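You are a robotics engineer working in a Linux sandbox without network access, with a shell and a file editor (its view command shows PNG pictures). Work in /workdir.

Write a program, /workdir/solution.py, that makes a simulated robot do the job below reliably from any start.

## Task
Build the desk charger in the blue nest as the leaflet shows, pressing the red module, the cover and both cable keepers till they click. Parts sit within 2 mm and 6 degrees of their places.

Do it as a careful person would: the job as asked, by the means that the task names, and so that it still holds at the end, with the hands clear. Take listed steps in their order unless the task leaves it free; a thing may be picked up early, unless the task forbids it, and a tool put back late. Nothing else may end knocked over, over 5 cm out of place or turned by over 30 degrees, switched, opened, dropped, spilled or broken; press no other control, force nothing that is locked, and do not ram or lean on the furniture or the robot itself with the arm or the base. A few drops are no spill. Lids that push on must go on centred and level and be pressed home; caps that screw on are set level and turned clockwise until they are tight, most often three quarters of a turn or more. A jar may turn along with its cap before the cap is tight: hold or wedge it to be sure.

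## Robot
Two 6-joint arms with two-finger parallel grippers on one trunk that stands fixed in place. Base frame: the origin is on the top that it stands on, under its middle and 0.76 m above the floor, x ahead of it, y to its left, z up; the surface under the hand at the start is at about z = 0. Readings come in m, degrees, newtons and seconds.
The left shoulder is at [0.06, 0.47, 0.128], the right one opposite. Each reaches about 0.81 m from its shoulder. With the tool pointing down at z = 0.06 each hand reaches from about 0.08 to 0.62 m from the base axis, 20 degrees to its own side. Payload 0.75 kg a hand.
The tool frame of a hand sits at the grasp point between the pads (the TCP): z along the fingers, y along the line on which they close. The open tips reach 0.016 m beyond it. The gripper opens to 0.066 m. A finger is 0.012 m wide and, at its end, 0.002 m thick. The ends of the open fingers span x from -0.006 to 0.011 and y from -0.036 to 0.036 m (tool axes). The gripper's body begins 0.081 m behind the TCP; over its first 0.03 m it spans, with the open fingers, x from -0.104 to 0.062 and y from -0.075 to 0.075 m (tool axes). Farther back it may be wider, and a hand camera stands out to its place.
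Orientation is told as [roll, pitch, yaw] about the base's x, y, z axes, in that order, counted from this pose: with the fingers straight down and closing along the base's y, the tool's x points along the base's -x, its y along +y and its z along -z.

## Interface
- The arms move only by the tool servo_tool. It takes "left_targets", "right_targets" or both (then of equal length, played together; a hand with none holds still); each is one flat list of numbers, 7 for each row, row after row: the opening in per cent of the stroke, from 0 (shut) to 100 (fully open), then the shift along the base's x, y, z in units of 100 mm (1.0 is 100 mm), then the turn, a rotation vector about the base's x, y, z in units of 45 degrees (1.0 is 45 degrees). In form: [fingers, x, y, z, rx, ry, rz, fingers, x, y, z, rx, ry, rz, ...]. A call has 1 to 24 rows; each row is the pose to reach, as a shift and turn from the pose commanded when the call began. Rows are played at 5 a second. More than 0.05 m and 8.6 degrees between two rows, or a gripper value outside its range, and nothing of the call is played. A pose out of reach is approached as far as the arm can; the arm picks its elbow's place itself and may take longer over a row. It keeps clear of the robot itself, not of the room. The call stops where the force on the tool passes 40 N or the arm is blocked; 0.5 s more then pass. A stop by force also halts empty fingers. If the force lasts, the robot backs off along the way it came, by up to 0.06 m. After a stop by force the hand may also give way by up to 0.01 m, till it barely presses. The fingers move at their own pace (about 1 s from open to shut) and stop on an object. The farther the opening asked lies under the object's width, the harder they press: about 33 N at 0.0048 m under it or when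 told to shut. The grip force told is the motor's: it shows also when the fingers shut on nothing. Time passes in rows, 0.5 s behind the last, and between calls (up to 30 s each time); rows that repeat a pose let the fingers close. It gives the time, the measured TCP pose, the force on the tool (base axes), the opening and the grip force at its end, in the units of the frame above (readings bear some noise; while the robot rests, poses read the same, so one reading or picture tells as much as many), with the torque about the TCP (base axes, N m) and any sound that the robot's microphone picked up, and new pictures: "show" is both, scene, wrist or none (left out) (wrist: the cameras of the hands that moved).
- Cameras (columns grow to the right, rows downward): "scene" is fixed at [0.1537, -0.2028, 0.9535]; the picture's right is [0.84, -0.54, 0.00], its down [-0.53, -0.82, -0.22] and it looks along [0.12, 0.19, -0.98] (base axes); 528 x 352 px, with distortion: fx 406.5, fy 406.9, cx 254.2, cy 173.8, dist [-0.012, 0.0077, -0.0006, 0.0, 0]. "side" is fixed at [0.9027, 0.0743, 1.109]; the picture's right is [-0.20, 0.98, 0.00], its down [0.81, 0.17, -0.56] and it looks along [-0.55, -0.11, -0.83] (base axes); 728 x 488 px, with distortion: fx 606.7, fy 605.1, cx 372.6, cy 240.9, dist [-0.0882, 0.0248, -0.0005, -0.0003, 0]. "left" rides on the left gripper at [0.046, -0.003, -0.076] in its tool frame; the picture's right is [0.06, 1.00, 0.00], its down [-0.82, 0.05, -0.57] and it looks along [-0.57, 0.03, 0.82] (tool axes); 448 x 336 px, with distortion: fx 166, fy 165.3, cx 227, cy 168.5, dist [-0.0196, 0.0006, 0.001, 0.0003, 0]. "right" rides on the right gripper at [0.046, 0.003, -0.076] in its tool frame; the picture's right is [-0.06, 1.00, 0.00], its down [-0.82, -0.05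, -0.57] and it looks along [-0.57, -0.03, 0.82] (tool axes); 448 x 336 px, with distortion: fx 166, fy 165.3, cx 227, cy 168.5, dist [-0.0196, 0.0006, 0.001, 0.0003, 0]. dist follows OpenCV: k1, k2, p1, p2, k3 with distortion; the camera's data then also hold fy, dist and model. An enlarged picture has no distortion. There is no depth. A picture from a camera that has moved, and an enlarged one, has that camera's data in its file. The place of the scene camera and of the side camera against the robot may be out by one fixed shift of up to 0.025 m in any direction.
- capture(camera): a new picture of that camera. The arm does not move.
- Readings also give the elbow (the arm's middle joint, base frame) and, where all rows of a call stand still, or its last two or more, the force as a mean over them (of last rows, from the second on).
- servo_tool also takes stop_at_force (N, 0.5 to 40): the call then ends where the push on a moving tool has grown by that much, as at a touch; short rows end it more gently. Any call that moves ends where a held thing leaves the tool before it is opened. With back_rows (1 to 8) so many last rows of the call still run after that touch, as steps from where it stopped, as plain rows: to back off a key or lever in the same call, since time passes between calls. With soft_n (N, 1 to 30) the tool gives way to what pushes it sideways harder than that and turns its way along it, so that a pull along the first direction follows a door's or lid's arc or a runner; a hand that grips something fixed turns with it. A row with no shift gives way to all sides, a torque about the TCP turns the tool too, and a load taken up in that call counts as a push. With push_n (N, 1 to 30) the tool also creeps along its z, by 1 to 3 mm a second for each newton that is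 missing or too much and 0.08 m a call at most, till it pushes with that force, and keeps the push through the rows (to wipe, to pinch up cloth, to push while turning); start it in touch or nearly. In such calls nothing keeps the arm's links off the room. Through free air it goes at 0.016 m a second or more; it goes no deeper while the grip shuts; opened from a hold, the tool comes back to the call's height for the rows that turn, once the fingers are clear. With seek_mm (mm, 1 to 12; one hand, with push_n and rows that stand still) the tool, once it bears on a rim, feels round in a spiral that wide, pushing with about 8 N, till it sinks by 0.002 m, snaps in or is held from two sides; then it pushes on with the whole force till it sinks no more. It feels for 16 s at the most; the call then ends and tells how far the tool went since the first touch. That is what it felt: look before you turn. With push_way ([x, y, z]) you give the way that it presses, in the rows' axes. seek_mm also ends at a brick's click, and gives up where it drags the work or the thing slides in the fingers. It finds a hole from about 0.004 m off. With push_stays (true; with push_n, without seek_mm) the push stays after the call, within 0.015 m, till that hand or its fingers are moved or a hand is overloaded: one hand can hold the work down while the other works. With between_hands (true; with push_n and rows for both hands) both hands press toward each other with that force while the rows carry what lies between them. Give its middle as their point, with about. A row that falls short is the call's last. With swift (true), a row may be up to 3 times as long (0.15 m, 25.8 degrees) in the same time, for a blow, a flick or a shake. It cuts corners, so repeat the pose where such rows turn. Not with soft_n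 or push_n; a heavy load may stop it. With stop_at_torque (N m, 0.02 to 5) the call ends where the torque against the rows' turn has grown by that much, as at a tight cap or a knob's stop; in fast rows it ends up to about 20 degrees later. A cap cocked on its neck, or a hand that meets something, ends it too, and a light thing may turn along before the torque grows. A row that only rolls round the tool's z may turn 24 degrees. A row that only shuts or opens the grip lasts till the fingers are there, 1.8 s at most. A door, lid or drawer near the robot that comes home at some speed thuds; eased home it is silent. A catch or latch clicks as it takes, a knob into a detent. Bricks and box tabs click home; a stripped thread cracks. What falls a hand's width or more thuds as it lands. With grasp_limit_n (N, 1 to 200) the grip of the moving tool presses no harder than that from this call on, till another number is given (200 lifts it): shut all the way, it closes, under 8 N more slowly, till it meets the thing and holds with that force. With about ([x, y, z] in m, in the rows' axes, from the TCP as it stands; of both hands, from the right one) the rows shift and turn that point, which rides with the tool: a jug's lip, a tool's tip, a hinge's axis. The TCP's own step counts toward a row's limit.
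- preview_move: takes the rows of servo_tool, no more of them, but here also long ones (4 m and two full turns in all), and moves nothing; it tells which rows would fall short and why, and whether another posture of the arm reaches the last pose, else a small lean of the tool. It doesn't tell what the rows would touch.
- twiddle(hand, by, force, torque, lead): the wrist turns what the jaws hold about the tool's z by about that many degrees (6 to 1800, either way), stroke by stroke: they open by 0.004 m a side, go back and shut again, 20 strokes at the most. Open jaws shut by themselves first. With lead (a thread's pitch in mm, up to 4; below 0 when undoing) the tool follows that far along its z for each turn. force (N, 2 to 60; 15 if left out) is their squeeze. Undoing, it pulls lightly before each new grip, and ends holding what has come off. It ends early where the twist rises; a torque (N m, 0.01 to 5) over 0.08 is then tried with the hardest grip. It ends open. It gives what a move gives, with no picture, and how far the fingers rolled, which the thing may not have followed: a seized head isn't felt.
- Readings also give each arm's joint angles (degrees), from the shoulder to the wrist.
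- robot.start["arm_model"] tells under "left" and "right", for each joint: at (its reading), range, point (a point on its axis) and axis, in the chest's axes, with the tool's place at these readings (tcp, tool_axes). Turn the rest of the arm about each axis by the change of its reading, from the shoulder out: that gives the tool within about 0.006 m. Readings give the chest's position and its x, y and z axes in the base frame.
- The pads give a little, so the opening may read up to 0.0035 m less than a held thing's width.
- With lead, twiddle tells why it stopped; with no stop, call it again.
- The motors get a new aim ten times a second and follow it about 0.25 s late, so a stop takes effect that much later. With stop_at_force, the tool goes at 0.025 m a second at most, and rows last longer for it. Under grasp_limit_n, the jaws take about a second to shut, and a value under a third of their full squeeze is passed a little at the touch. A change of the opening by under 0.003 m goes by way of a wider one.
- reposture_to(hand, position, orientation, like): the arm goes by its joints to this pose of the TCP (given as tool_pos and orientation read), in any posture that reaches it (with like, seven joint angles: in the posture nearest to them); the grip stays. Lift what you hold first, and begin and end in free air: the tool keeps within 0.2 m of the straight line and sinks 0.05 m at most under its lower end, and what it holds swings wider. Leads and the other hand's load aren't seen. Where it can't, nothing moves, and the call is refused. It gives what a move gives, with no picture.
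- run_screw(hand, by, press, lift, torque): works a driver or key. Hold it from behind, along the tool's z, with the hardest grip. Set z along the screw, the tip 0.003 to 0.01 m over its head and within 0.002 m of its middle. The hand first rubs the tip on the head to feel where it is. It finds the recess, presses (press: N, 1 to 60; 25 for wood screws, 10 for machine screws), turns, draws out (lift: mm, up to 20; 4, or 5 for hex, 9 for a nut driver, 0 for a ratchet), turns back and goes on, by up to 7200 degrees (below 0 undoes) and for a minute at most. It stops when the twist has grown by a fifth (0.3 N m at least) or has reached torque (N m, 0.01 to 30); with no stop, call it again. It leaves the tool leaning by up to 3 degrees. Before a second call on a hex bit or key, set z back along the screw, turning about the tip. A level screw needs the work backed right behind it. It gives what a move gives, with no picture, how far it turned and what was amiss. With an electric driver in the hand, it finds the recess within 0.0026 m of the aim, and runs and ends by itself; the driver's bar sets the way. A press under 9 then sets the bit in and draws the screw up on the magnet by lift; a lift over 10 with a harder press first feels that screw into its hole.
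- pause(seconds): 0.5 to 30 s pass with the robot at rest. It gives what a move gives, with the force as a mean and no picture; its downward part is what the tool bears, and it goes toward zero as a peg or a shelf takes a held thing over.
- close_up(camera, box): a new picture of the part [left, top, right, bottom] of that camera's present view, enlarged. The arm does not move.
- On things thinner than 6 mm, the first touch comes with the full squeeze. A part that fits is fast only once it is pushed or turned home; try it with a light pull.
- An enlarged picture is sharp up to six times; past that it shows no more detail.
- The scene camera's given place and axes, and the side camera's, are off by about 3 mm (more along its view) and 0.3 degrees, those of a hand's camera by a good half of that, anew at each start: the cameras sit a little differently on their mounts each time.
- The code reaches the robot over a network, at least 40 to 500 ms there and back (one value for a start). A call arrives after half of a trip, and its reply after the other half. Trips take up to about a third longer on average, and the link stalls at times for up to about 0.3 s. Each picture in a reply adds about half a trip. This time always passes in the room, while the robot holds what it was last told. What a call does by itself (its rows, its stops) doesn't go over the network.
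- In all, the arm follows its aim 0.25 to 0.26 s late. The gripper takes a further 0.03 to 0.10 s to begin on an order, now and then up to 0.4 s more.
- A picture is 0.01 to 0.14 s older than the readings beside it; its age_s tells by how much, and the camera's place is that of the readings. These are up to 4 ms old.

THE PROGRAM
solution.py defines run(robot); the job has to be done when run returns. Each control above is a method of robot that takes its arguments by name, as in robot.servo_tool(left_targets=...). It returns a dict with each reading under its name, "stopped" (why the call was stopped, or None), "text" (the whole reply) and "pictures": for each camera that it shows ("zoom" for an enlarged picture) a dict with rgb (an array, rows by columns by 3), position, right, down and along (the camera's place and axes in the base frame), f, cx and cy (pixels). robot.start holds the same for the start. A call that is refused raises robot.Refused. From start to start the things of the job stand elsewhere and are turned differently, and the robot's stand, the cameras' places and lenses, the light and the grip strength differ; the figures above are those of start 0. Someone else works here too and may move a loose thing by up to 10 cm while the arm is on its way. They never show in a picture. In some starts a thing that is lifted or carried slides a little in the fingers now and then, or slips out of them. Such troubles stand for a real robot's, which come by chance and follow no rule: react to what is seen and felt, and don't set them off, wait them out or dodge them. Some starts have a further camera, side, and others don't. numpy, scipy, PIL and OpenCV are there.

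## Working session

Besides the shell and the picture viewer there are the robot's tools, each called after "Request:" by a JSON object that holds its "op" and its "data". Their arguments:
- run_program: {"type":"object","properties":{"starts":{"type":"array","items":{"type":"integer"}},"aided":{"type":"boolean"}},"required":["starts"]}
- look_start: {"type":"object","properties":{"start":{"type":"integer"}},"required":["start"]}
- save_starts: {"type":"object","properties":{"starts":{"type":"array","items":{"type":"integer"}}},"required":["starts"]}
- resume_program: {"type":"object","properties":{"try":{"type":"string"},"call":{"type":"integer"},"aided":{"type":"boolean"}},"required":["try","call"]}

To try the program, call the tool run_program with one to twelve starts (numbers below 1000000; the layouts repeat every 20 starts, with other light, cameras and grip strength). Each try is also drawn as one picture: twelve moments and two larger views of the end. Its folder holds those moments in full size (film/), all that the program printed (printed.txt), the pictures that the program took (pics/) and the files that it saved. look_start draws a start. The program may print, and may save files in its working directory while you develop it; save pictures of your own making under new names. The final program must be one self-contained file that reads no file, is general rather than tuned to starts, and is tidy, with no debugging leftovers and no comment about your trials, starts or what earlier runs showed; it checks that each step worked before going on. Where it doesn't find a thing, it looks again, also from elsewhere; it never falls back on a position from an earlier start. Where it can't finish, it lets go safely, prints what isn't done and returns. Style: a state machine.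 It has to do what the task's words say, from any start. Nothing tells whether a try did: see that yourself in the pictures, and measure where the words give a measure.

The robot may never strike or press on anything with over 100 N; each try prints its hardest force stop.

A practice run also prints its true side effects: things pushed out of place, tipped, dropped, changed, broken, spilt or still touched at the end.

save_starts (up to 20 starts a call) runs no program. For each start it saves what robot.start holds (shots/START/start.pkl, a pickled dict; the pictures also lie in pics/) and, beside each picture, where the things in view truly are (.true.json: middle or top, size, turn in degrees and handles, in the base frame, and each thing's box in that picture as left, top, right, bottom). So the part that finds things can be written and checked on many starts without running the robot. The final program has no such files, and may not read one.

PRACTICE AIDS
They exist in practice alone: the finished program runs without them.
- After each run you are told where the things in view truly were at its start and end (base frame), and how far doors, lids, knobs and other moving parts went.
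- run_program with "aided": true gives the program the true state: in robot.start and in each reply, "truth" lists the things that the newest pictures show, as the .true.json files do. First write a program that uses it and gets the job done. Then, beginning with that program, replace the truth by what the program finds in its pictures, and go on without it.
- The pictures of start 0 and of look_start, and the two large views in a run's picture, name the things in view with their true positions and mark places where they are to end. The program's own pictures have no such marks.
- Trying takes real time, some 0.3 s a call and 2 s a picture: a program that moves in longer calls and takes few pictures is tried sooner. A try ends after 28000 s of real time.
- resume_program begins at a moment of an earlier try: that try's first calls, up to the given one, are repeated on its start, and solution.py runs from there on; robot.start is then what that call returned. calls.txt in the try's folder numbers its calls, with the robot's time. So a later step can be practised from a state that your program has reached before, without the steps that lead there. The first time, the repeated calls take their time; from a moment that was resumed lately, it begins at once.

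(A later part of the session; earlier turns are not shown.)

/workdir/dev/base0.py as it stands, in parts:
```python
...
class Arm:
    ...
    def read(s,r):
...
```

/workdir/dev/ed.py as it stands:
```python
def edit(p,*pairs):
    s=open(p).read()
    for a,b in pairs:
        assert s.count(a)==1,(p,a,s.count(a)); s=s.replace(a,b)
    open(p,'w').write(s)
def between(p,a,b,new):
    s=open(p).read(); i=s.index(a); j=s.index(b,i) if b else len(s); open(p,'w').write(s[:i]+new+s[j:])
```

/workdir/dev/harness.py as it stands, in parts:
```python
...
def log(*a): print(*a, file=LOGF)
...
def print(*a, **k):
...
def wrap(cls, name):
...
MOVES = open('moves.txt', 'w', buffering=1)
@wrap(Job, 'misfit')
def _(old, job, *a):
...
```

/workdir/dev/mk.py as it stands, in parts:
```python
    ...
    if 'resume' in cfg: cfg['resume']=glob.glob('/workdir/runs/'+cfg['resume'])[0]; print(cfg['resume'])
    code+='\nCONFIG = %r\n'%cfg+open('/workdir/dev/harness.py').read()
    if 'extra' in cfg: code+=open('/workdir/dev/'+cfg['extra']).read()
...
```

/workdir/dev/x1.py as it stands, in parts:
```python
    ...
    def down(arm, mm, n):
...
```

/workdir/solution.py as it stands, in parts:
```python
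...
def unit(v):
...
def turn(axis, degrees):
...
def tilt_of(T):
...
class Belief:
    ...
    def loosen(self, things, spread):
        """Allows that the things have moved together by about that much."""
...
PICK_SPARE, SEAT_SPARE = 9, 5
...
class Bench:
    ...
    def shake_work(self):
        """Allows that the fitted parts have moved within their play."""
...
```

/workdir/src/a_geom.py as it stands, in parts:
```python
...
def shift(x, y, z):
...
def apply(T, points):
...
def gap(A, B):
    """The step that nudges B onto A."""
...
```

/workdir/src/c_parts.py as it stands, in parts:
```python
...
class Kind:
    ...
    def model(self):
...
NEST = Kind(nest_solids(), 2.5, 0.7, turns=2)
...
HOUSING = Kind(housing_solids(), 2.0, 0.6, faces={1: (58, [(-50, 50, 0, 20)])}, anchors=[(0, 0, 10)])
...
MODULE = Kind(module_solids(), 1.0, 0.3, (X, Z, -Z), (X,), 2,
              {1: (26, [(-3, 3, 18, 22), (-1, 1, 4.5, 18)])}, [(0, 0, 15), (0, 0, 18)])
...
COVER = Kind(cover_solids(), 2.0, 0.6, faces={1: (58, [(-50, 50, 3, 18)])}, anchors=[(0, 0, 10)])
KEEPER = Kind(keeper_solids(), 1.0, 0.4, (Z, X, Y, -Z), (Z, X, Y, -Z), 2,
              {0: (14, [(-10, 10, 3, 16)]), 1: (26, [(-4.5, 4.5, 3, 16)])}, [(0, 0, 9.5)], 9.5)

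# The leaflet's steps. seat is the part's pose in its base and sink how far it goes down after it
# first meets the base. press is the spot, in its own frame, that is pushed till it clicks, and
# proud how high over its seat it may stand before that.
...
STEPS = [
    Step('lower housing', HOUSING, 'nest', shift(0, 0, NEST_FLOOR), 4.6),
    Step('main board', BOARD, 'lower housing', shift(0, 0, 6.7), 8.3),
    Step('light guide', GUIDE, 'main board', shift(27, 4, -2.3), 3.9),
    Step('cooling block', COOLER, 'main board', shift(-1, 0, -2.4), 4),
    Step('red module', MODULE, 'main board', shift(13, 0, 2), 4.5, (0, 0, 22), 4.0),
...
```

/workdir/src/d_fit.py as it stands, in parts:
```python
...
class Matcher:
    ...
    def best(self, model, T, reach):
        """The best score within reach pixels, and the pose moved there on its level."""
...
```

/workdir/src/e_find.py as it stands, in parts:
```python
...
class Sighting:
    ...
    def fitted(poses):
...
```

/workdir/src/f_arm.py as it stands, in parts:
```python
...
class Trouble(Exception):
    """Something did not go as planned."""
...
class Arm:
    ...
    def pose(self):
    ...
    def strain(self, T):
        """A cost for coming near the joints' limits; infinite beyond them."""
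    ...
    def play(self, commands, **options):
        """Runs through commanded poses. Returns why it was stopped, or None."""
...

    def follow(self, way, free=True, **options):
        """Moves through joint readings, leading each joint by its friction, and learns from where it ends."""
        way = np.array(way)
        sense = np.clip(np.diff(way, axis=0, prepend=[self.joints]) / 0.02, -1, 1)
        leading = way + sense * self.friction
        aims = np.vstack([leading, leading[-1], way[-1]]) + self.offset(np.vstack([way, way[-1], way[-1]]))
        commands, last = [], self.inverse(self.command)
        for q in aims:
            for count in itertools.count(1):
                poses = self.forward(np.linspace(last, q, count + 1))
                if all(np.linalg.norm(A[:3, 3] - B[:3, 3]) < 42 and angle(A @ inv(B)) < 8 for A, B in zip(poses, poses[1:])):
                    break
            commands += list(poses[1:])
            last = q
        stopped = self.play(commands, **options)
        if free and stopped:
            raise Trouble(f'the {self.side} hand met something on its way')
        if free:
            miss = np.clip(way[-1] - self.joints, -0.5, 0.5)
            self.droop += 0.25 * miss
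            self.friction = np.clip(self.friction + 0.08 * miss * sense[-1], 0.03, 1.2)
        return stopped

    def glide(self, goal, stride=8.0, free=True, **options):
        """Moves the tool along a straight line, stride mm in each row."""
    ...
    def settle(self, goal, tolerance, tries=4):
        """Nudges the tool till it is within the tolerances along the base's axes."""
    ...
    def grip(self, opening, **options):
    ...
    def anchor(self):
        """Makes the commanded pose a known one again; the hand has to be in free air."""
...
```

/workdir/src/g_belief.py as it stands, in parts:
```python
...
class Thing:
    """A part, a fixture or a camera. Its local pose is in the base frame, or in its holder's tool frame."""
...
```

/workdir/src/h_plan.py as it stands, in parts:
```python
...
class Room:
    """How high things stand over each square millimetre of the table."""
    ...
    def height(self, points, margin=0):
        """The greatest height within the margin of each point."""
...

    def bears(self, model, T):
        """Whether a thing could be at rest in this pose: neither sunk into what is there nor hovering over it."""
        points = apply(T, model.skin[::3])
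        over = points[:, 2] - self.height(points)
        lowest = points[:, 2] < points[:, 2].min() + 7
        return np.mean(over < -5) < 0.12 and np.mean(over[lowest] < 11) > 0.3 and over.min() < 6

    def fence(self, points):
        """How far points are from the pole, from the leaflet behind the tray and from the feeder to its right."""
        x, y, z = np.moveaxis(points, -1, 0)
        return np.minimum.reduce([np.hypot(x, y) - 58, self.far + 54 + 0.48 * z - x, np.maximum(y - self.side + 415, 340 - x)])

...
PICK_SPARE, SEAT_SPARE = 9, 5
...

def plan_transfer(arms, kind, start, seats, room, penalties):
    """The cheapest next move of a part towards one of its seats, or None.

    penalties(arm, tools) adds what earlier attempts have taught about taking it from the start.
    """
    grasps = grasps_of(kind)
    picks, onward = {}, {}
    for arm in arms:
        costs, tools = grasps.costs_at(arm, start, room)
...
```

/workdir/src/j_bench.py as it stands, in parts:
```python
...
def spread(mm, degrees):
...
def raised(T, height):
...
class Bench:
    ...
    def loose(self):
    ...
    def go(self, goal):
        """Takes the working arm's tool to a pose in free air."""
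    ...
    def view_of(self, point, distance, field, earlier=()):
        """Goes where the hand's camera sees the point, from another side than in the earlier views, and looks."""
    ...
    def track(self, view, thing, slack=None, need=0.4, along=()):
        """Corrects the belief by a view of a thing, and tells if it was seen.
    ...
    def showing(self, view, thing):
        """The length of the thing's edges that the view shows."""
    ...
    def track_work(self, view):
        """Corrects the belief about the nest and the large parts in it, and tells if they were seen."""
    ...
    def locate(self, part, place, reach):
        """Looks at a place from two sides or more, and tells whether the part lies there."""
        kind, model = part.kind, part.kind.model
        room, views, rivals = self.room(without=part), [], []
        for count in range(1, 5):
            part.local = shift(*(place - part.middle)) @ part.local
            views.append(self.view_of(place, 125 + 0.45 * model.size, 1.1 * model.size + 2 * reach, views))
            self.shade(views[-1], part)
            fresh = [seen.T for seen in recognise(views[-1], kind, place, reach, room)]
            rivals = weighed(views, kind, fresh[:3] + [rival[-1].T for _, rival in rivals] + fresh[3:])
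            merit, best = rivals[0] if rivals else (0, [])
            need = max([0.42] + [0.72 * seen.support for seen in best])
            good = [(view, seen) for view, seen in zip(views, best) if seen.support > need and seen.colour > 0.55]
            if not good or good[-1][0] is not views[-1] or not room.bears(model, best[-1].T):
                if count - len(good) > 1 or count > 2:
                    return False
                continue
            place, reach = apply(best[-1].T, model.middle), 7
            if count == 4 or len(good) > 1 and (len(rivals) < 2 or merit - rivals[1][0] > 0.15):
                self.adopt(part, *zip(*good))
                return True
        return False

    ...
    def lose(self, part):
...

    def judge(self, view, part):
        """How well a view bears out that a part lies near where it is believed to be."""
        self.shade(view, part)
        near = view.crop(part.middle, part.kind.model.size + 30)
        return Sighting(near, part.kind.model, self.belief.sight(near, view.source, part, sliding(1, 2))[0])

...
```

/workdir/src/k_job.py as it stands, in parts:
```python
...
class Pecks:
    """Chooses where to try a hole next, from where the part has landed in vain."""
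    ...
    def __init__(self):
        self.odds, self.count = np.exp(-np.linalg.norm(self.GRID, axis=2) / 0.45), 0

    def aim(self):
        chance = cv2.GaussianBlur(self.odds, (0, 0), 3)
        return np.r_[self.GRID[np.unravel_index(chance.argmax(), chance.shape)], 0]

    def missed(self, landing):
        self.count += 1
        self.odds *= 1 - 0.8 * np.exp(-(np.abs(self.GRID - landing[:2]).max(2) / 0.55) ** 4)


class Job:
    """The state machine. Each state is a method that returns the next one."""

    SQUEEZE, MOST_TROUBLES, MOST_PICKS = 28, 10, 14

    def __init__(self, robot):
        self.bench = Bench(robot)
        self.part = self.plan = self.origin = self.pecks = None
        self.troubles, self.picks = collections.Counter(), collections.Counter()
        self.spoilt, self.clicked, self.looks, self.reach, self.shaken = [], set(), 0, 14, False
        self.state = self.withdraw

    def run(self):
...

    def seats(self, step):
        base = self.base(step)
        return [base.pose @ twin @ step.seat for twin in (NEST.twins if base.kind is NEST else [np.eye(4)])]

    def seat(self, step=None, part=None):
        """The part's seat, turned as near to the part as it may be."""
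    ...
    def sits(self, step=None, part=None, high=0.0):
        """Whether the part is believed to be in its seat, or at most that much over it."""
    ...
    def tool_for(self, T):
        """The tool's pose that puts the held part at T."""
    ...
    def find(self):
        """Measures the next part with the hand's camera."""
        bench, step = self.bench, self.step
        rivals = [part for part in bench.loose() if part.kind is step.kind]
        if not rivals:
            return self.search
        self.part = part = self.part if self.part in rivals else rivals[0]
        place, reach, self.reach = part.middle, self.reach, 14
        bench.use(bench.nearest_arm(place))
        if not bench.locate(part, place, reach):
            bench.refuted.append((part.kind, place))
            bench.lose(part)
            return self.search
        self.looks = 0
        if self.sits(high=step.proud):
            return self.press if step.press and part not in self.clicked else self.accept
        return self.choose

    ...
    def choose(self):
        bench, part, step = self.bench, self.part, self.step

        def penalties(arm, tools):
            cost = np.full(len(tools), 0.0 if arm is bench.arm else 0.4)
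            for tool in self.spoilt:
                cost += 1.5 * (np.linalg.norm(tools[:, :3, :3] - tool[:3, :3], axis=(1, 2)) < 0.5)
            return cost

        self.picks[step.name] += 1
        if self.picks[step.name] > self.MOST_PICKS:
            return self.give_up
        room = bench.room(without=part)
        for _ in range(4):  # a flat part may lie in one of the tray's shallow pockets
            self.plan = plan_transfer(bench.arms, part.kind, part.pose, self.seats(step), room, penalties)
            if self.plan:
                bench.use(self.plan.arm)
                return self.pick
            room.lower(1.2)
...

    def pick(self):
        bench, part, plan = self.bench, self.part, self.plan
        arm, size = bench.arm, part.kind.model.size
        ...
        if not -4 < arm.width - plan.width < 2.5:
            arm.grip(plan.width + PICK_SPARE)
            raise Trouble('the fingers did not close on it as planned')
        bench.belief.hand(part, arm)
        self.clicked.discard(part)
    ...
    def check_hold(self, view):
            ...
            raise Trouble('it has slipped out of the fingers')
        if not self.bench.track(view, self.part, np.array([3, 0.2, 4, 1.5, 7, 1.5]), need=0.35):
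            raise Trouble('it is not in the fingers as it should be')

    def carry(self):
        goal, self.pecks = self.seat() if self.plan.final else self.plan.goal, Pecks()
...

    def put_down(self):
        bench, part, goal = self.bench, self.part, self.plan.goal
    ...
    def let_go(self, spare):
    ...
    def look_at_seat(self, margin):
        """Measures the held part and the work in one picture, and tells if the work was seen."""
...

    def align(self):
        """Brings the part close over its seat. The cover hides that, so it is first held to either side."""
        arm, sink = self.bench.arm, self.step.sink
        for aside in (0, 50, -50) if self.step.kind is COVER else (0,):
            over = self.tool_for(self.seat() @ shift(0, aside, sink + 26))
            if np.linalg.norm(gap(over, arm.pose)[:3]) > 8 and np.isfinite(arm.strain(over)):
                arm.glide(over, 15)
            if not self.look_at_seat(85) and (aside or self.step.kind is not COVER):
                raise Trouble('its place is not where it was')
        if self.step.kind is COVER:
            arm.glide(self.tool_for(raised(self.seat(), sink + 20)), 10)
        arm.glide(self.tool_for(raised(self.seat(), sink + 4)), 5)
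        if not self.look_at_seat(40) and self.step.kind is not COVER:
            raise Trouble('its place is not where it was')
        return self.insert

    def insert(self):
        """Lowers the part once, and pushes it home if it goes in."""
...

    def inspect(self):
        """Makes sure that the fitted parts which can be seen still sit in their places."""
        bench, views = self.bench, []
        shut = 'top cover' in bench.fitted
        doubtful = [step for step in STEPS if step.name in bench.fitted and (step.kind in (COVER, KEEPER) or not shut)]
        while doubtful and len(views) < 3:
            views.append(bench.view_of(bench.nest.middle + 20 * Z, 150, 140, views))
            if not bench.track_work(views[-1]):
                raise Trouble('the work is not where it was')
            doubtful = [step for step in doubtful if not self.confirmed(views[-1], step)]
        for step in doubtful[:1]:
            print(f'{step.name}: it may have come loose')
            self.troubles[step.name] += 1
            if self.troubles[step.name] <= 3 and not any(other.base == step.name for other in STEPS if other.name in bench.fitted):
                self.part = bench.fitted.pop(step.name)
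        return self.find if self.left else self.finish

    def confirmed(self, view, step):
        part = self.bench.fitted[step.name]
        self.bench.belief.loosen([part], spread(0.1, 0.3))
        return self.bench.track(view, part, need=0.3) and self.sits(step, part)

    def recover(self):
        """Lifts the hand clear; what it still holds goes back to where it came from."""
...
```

```bash
cd /workdir; python - <<'E'
import sys; sys.path.insert(0,'dev')
from ed import *
edit('src/j_bench.py',
("""            good = [(view, seen) for view, seen in zip(views, best) if seen.support > need and seen.colour > 0.55]
            if not good or good[-1][0] is not views[-1] or not room.bears(model, best[-1].T):
                if count - len(good) > 1 or count > 2:
""","""            good = [(view, seen) for view, seen in zip(views, best)
                    if seen.support > need and seen.colour > 0.55 and not room.buries(model, seen.T)]
            if not good or good[-1][0] is not views[-1]:
                if count - len(good) > 1:
"""))
between('src/h_plan.py',"    def bears(self","    def fence(",
'''    def buries(self, model, T):
        """Whether a thing in this pose would be sunk into what is there."""
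        points = apply(T, model.skin[::3])
        return np.mean(points[:, 2] < self.height(points) - 5) > 0.12

    def bears(self, model, T):
        """Whether a thing could be at rest in this pose: neither buried nor hovering."""
        points = apply(T, model.skin[::3])
        over = points[:, 2] - self.height(points)
        lowest = points[:, 2] < points[:, 2].min() + 7
        return over.min() < 6 and np.mean(over[lowest] < 11) > 0.3 and not self.buries(model, T)

''')
edit('src/k_job.py',
('''        self.odds, self.count = np.exp(-np.linalg.norm(self.GRID, axis=2) / 0.45), 0

    def aim(self):
        chance = cv2.GaussianBlur(self.odds, (0, 0), 3)
        return np.r_[self.GRID[np.unravel_index(chance.argmax(), chance.shape)], 0]

    def missed(self, landing):
        self.count += 1
''','''        self.odds, self.count = np.exp(-np.linalg.norm(self.GRID, axis=2) / 0.45), 0
        self.drift = np.zeros(2)

    def wish(self):
        chance = cv2.GaussianBlur(self.odds, (0, 0), 3)
        return self.GRID[np.unravel_index(chance.argmax(), chance.shape)]

    def aim(self):
        """Where to aim, given how the arm has drifted on its way down."""
        return np.r_[self.wish() - self.drift, 0]

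    def missed(self, landing):
        self.count += 1
        self.drift += np.clip(landing[:2] - self.wish(), -2, 2) / min(self.count + 1, 4)
'''),
("""        self.state = self.withdraw
""","""        self.state, self.ways_round = self.withdraw, NEST.twins
"""),
("""    def seats(self, step):
        base = self.base(step)
        return [base.pose @ twin @ step.seat for twin in (NEST.twins if base.kind is NEST else [np.eye(4)])]
""","""    def seats(self, step, ways_round=NEST.twins):
        base = self.base(step)
        return [base.pose @ twin @ step.seat for twin in (ways_round if base.kind is NEST else [np.eye(4)])]
"""),
("""        room = bench.room(without=part)
        for _ in range(4):  # a flat part may lie in one of the tray's shallow pockets
            self.plan = plan_transfer(bench.arms, part.kind, part.pose, self.seats(step), room, penalties)
""","""        room = bench.room(without=part)
        seats = self.seats(step, self.handy_ways_round() if step.kind is HOUSING else None)
        for _ in range(4):  # a flat part may lie in one of the tray's shallow pockets
            self.plan = plan_transfer(bench.arms, part.kind, part.pose, seats, room, penalties)
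"""),
("""    def pick(self):
""",'''    def handy_ways_round(self):
        """The ways round in the nest that leave the hand most room to bring the module in."""
        bench, costs = self.bench, []
        module = next((part for part in bench.loose() if part.kind is MODULE), None)
        if module is None:
            return NEST.twins
        for twin in NEST.twins:
            built = {'nest': Thing(NEST, bench.nest.pose @ twin)}
            for step in itertools.takewhile(lambda step: step.kind is not MODULE, STEPS):
                built[step.name] = Thing(step.kind, built[step.base].pose @ step.seat)
            gone = [thing.kind for thing in built.values()] + [MODULE]
            room = Room(bench.tray, [*built.values()] + [part for part in bench.loose() if part.kind not in gone], bench.clutter)
            seats = [built[step.base].pose @ step.seat for step in STEPS if step.kind is MODULE]
            plan = plan_transfer(bench.arms, MODULE, module.pose, seats, room)
            costs.append(plan.cost if plan else np.inf)
        return [twin for twin, cost in zip(NEST.twins, costs) if cost <= min(costs) + 0.1]

    def pick(self):
'''),
("""            arm.grip(plan.width + PICK_SPARE)
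            raise Trouble('the fingers did not close on it as planned')
""","""            if arm.width < 1.5:
                bench.refute(part)
            arm.grip(plan.width + PICK_SPARE)
            raise Trouble('the fingers did not close on it as planned')
"""),
("""            bench.refuted.append((part.kind, place))
            bench.lose(part)
""","""            part.local = shift(*(place - part.middle)) @ part.local
            bench.refute(part)
"""),
("np.array([3, 0.2, 4, 1.5, 7, 1.5]), need=0.35","np.array([2, 0.2, 3.5, 1.2, 4.5, 1.2]), need=0.35"),
)
edit('src/k_job.py',("self.state, self.ways_round = self.withdraw, NEST.twins","self.state = self.withdraw"))
edit('src/j_bench.py',("""    def judge(self""",'''    def refute(self, part):
        """Takes in that the part is not where it seemed to be."""
        self.refuted.append((part.kind, part.middle))
        self.lose(part)

    def judge(self'''))
edit('src/h_plan.py',("def plan_transfer(arms, kind, start, seats, room, penalties):","def plan_transfer(arms, kind, start, seats, room, penalties=lambda arm, tools: 0):"))
between('src/k_job.py',"    def carry(self):","    def put_down(self):",
'''    def hover(self):
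        """How high over its seat the part is brought; a large one goes higher, to be clear of what lies beside the nest."""
        return max(self.step.sink + 26, (64 - self.seat()[2, 3]) * (self.step.kind in LIDS))

    def carry(self):
        self.pecks = Pecks()
        self.bench.go(self.tool_for(raised(self.seat(), self.hover()) if self.plan.final else raised(self.plan.goal, 26)))
        return self.align if self.plan.final else self.put_down

''')
between('src/k_job.py',"    def align(self):","    def insert(self):",
'''    def align(self):
        """Brings the part close over its seat. A large one hides that, so it is first held to either side."""
        arm, sink, large, seen = self.bench.arm, self.step.sink, self.step.kind in LIDS, False
        for aside in (0, 50, -50) if large else (0,):
            over = self.tool_for(self.seat() @ shift(0, aside, self.hover()))
            if np.linalg.norm(gap(over, arm.pose)[:3]) > 8 and np.isfinite(arm.strain(over)):
                arm.glide(over, 15)
            seen |= self.look_at_seat(85)
        if seen:
            if large:
                arm.glide(self.tool_for(raised(self.seat(), self.hover() - 6)), 10)
            arm.glide(self.tool_for(raised(self.seat(), sink + 4)), 5)
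            if self.look_at_seat(40) or large:
                return self.insert
        raise Trouble('its place is not where it was')

''')
between('src/k_job.py',"    def inspect(self):","    def recover(self):",
'''    def inspect(self):
        """Makes sure that the fitted parts which can be seen still sit in their places."""
        bench, views, missed = self.bench, [], collections.Counter()
        shut = 'top cover' in bench.fitted
        doubtful = [step for step in STEPS if step.name in bench.fitted and (step.kind in (COVER, KEEPER) or not shut)]
        while doubtful and len(views) < 3:
            views.append(bench.view_of(bench.nest.middle + 20 * Z, 150, 140, views))
            if not bench.track_work(views[-1]):
                raise Trouble('the work is not where it was')
            for step in list(doubtful):
                part = bench.fitted[step.name]
                if bench.showing(views[-1], part) > 1.5 * part.kind.model.size:
                    if bench.track(views[-1], part, spread(0.5, 1.5), need=0.3) and self.sits(step, part):
                        doubtful.remove(step)
                    missed[step.name] += 1
        for step in [step for step in doubtful if missed[step.name] > 1][:1]:
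            print(f'{step.name}: it may have come loose')
            self.troubles[step.name] += 1
            if self.troubles[step.name] <= 3 and not any(other.base == step.name for other in STEPS if other.name in bench.fitted):
                self.part = bench.fitted.pop(step.name)
        return self.find if self.left else self.finish

''')
edit('src/c_parts.py',("\n# The leaflet's steps.","LIDS = (HOUSING, COVER)\n\n# The leaflet's steps."))
s=open('src/c_parts.py').read().replace('LIDS','SHELLS'); open('src/c_parts.py','w').write(s)
s=open('src/k_job.py').read().replace('LIDS','SHELLS'); open('src/k_job.py','w').write(s)
E
grep -n "confirmed" src/*.py; cat dev/x3.py | head -40
```

```text
def run(robot):
    global ROBOT
    ROBOT = Counted(robot)
    b = Bench(ROBOT)
    for arm in b.arms: arm.anchor()
    for arm in b.arms:
        arm.follow([arm.joints + (0, -4, 0, 0, 0, 0), arm.folded(max(abs(arm.joints[0]), 50)), arm.folded(150)])
    rep = ROBOT.capture(camera='scene'); full = rep['pictures']['scene']
    truth = dict(ROBOT.truth)
    cam = Camera('scene', full, camera_pose(full))
    n = ROBOT.n
    pano = cam.panorama(ROBOT, np.c_[outline((70, 590), (-420, 380)), np.zeros(4)], 1.5)
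    print('tiles', ROBOT.n - n, pano['rgb'].shape, list(robot.start['pictures']))
    Image.fromarray(pano['rgb']).save('pano.png')
    pickle.dump(dict(f=pano['f'], cx=pano['cx'], cy=pano['cy'], camera=cam.pose, truth=truth), open('pano.pkl', 'wb'))
```

```bash
cd /workdir; export OMP_NUM_THREADS=1 OPENBLAS_NUM_THREADS=1; python - <<'E'
import sys; sys.path.insert(0,'dev')
from ed import *
edit('src/f_arm.py',
('''    def follow(self, way, free=True, **options):
        """Moves through joint readings, leading each joint by its friction, and learns from where it ends."""
        way = np.array(way)
        sense = np.clip(np.diff(way, axis=0, prepend=[self.joints]) / 0.02, -1, 1)
''','''    def follow(self, way, free=True, pressing=False, **options):
        """Moves through joint readings, leading each joint by its friction, and learns from where it ends."""
        way = np.array(way)
        sense = np.clip(np.diff(way, axis=0, prepend=[self.joints]) / 0.02, -1, 1)
        if pressing:
            sense[:, 1] = 1
'''))
edit('src/k_job.py',("        if module is None:\n","        if module is None or MODULE not in [step.kind for step in STEPS]:\n"))
E
cat > dev/x4.py <<'E'

_insert = Job.insert
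def insert(job):
    if job.step.kind is not COVER or getattr(job, 'tried', False): return _insert(job)
    job.tried = True
    bench, arm, step = job.bench, job.bench.arm, job.step
    dice = np.random.default_rng(int(arm.joints[0] * 1000) % 1000)
    clicks = bench.robot.clicks
    def at(d, h, x=0, y=0, yaw=0): return job.tool_for(job.seat() @ shift(d[0] + x, d[1] + y, h) @ turn(Z, d[2] + yaw))
    def state():
        m = Job_misfit(job); return '(%.1f %.1f %.1f | %.1f %.1f %.1f F%.0f)' % (*m, arm.force[2])
    def wiggle(d, h, xs, ys, yaws):
        arm.follow(arm.aim(np.array([at(d, h, x, y, w) for x, y, w in zip(xs, ys, yaws)])), False, True)
    radial = unit((arm.pose[:3, 3] - arm.shoulder) * (1, 1, 0))
    log('TRIAL setup long axis . radial %.2f' % abs(job.seat()[:3, 0] @ radial), 'lean %.0f' % (180 - tilt_of(arm.pose)))
    for trial in range(13):
        d = dice.standard_normal(3) * (0.5, 0.5, 0.3)
        arm.glide(at(d, step.sink + 2.5), 2, free=False)
        arm.settle(at(d, step.sink + 2.5), (0.6, 0.6, 1.5), 1)
        arm.glide(at(d, 3.1), 1, free=False)
        out = [state()]
        mode = trial % 2 if trial < 12 else 2
        k = np.arange(1, 19)
        if mode == 0:
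            for n in range(3):
                if Job_misfit(job)[2] < 4.3 and n: break
                xs = np.interp(k, (0, 5, 14, 18), (0, 1, -1, 0)) * (0, 2, -2.5)[n]
                wiggle(d, (3.1, 2.8, 2.5)[n], xs, 0 * k, 3 * np.sin(k * np.pi / 3)); out.append(state())
        elif mode == 1:
            for n in range(3):
                if Job_misfit(job)[2] < 4.3 and n: break
                r = (2, 3, 4)[n] * np.minimum(1, np.minimum(k, 18 - k) / 3)
                wiggle(d, (3.1, 2.8, 2.5)[n], r * np.cos(k * np.pi / 4.5), r * np.sin(k * np.pi / 4.5), 3 * np.sin(k * np.pi / 3)); out.append(state())
        else:
            arm.play([arm.command] * 3, push_n=10, seek_mm=3, push_way=[0, 0, -1]); out.append(state())
            log('TRIAL seek text', [l for l in ROBOT.last['text'].split('\n') if 'left_' not in l and 'right_' not in l][:4])
            arm.command = arm.reading
        if bench.robot.clicks > clicks:
            log('TRIAL', trial, 'mode', mode, 'd', d, *out, 'SNAP')
            job.clicked.add(job.part); job.let_go(SEAT_SPARE); arm.anchor(); return job.check
        bench.belief.loosen([job.part], np.array([0.2, 0.1, 0.4, 0.5, 1.5, 0.5])); bench.shake_work()
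        job.look_at_seat(40)
        log('TRIAL', trial, 'mode', mode, 'd', d, *out, 'seen', state())
        arm.glide(job.tool_for(raised(job.seat(), step.sink + 5)), 2, free=False)
        if mode == 2: arm.glide(raised(arm.pose, 10), free=False); arm.anchor()
        if trial % 4 == 3 or mode == 2:
            arm.glide(raised(arm.pose, 12), 3, free=False); job.align()
        else: job.look_at_seat(40)
    return job.insert
Job.insert = insert
E
python - <<'E'
s=open('/workdir/dev/harness.py').read()
if 'Job_misfit' not in s:
    s=s.replace("@wrap(Job, 'misfit')","Job_misfit = Job.misfit\n@wrap(Job, 'misfit')"); open('/workdir/dev/harness.py','w').write(s)
E
python dev/mk.py limit=3300 skip=1_2_3_4 extra=x4.py && python -c "import ast;ast.parse(open('solution.py').read())"
```

```text
(no output)
```

```bash
cd /workdir; python - <<'E'
import sys; sys.path.insert(0,'dev')
from ed import *
edit('src/k_job.py',("        if module is None or MODULE not in [step.kind for step in STEPS]:\n","        if module is None:\n"))
E
python dev/mk.py limit=3300 skip=1_2_3_4 extra=x4.py
```

```text
(no output)
```

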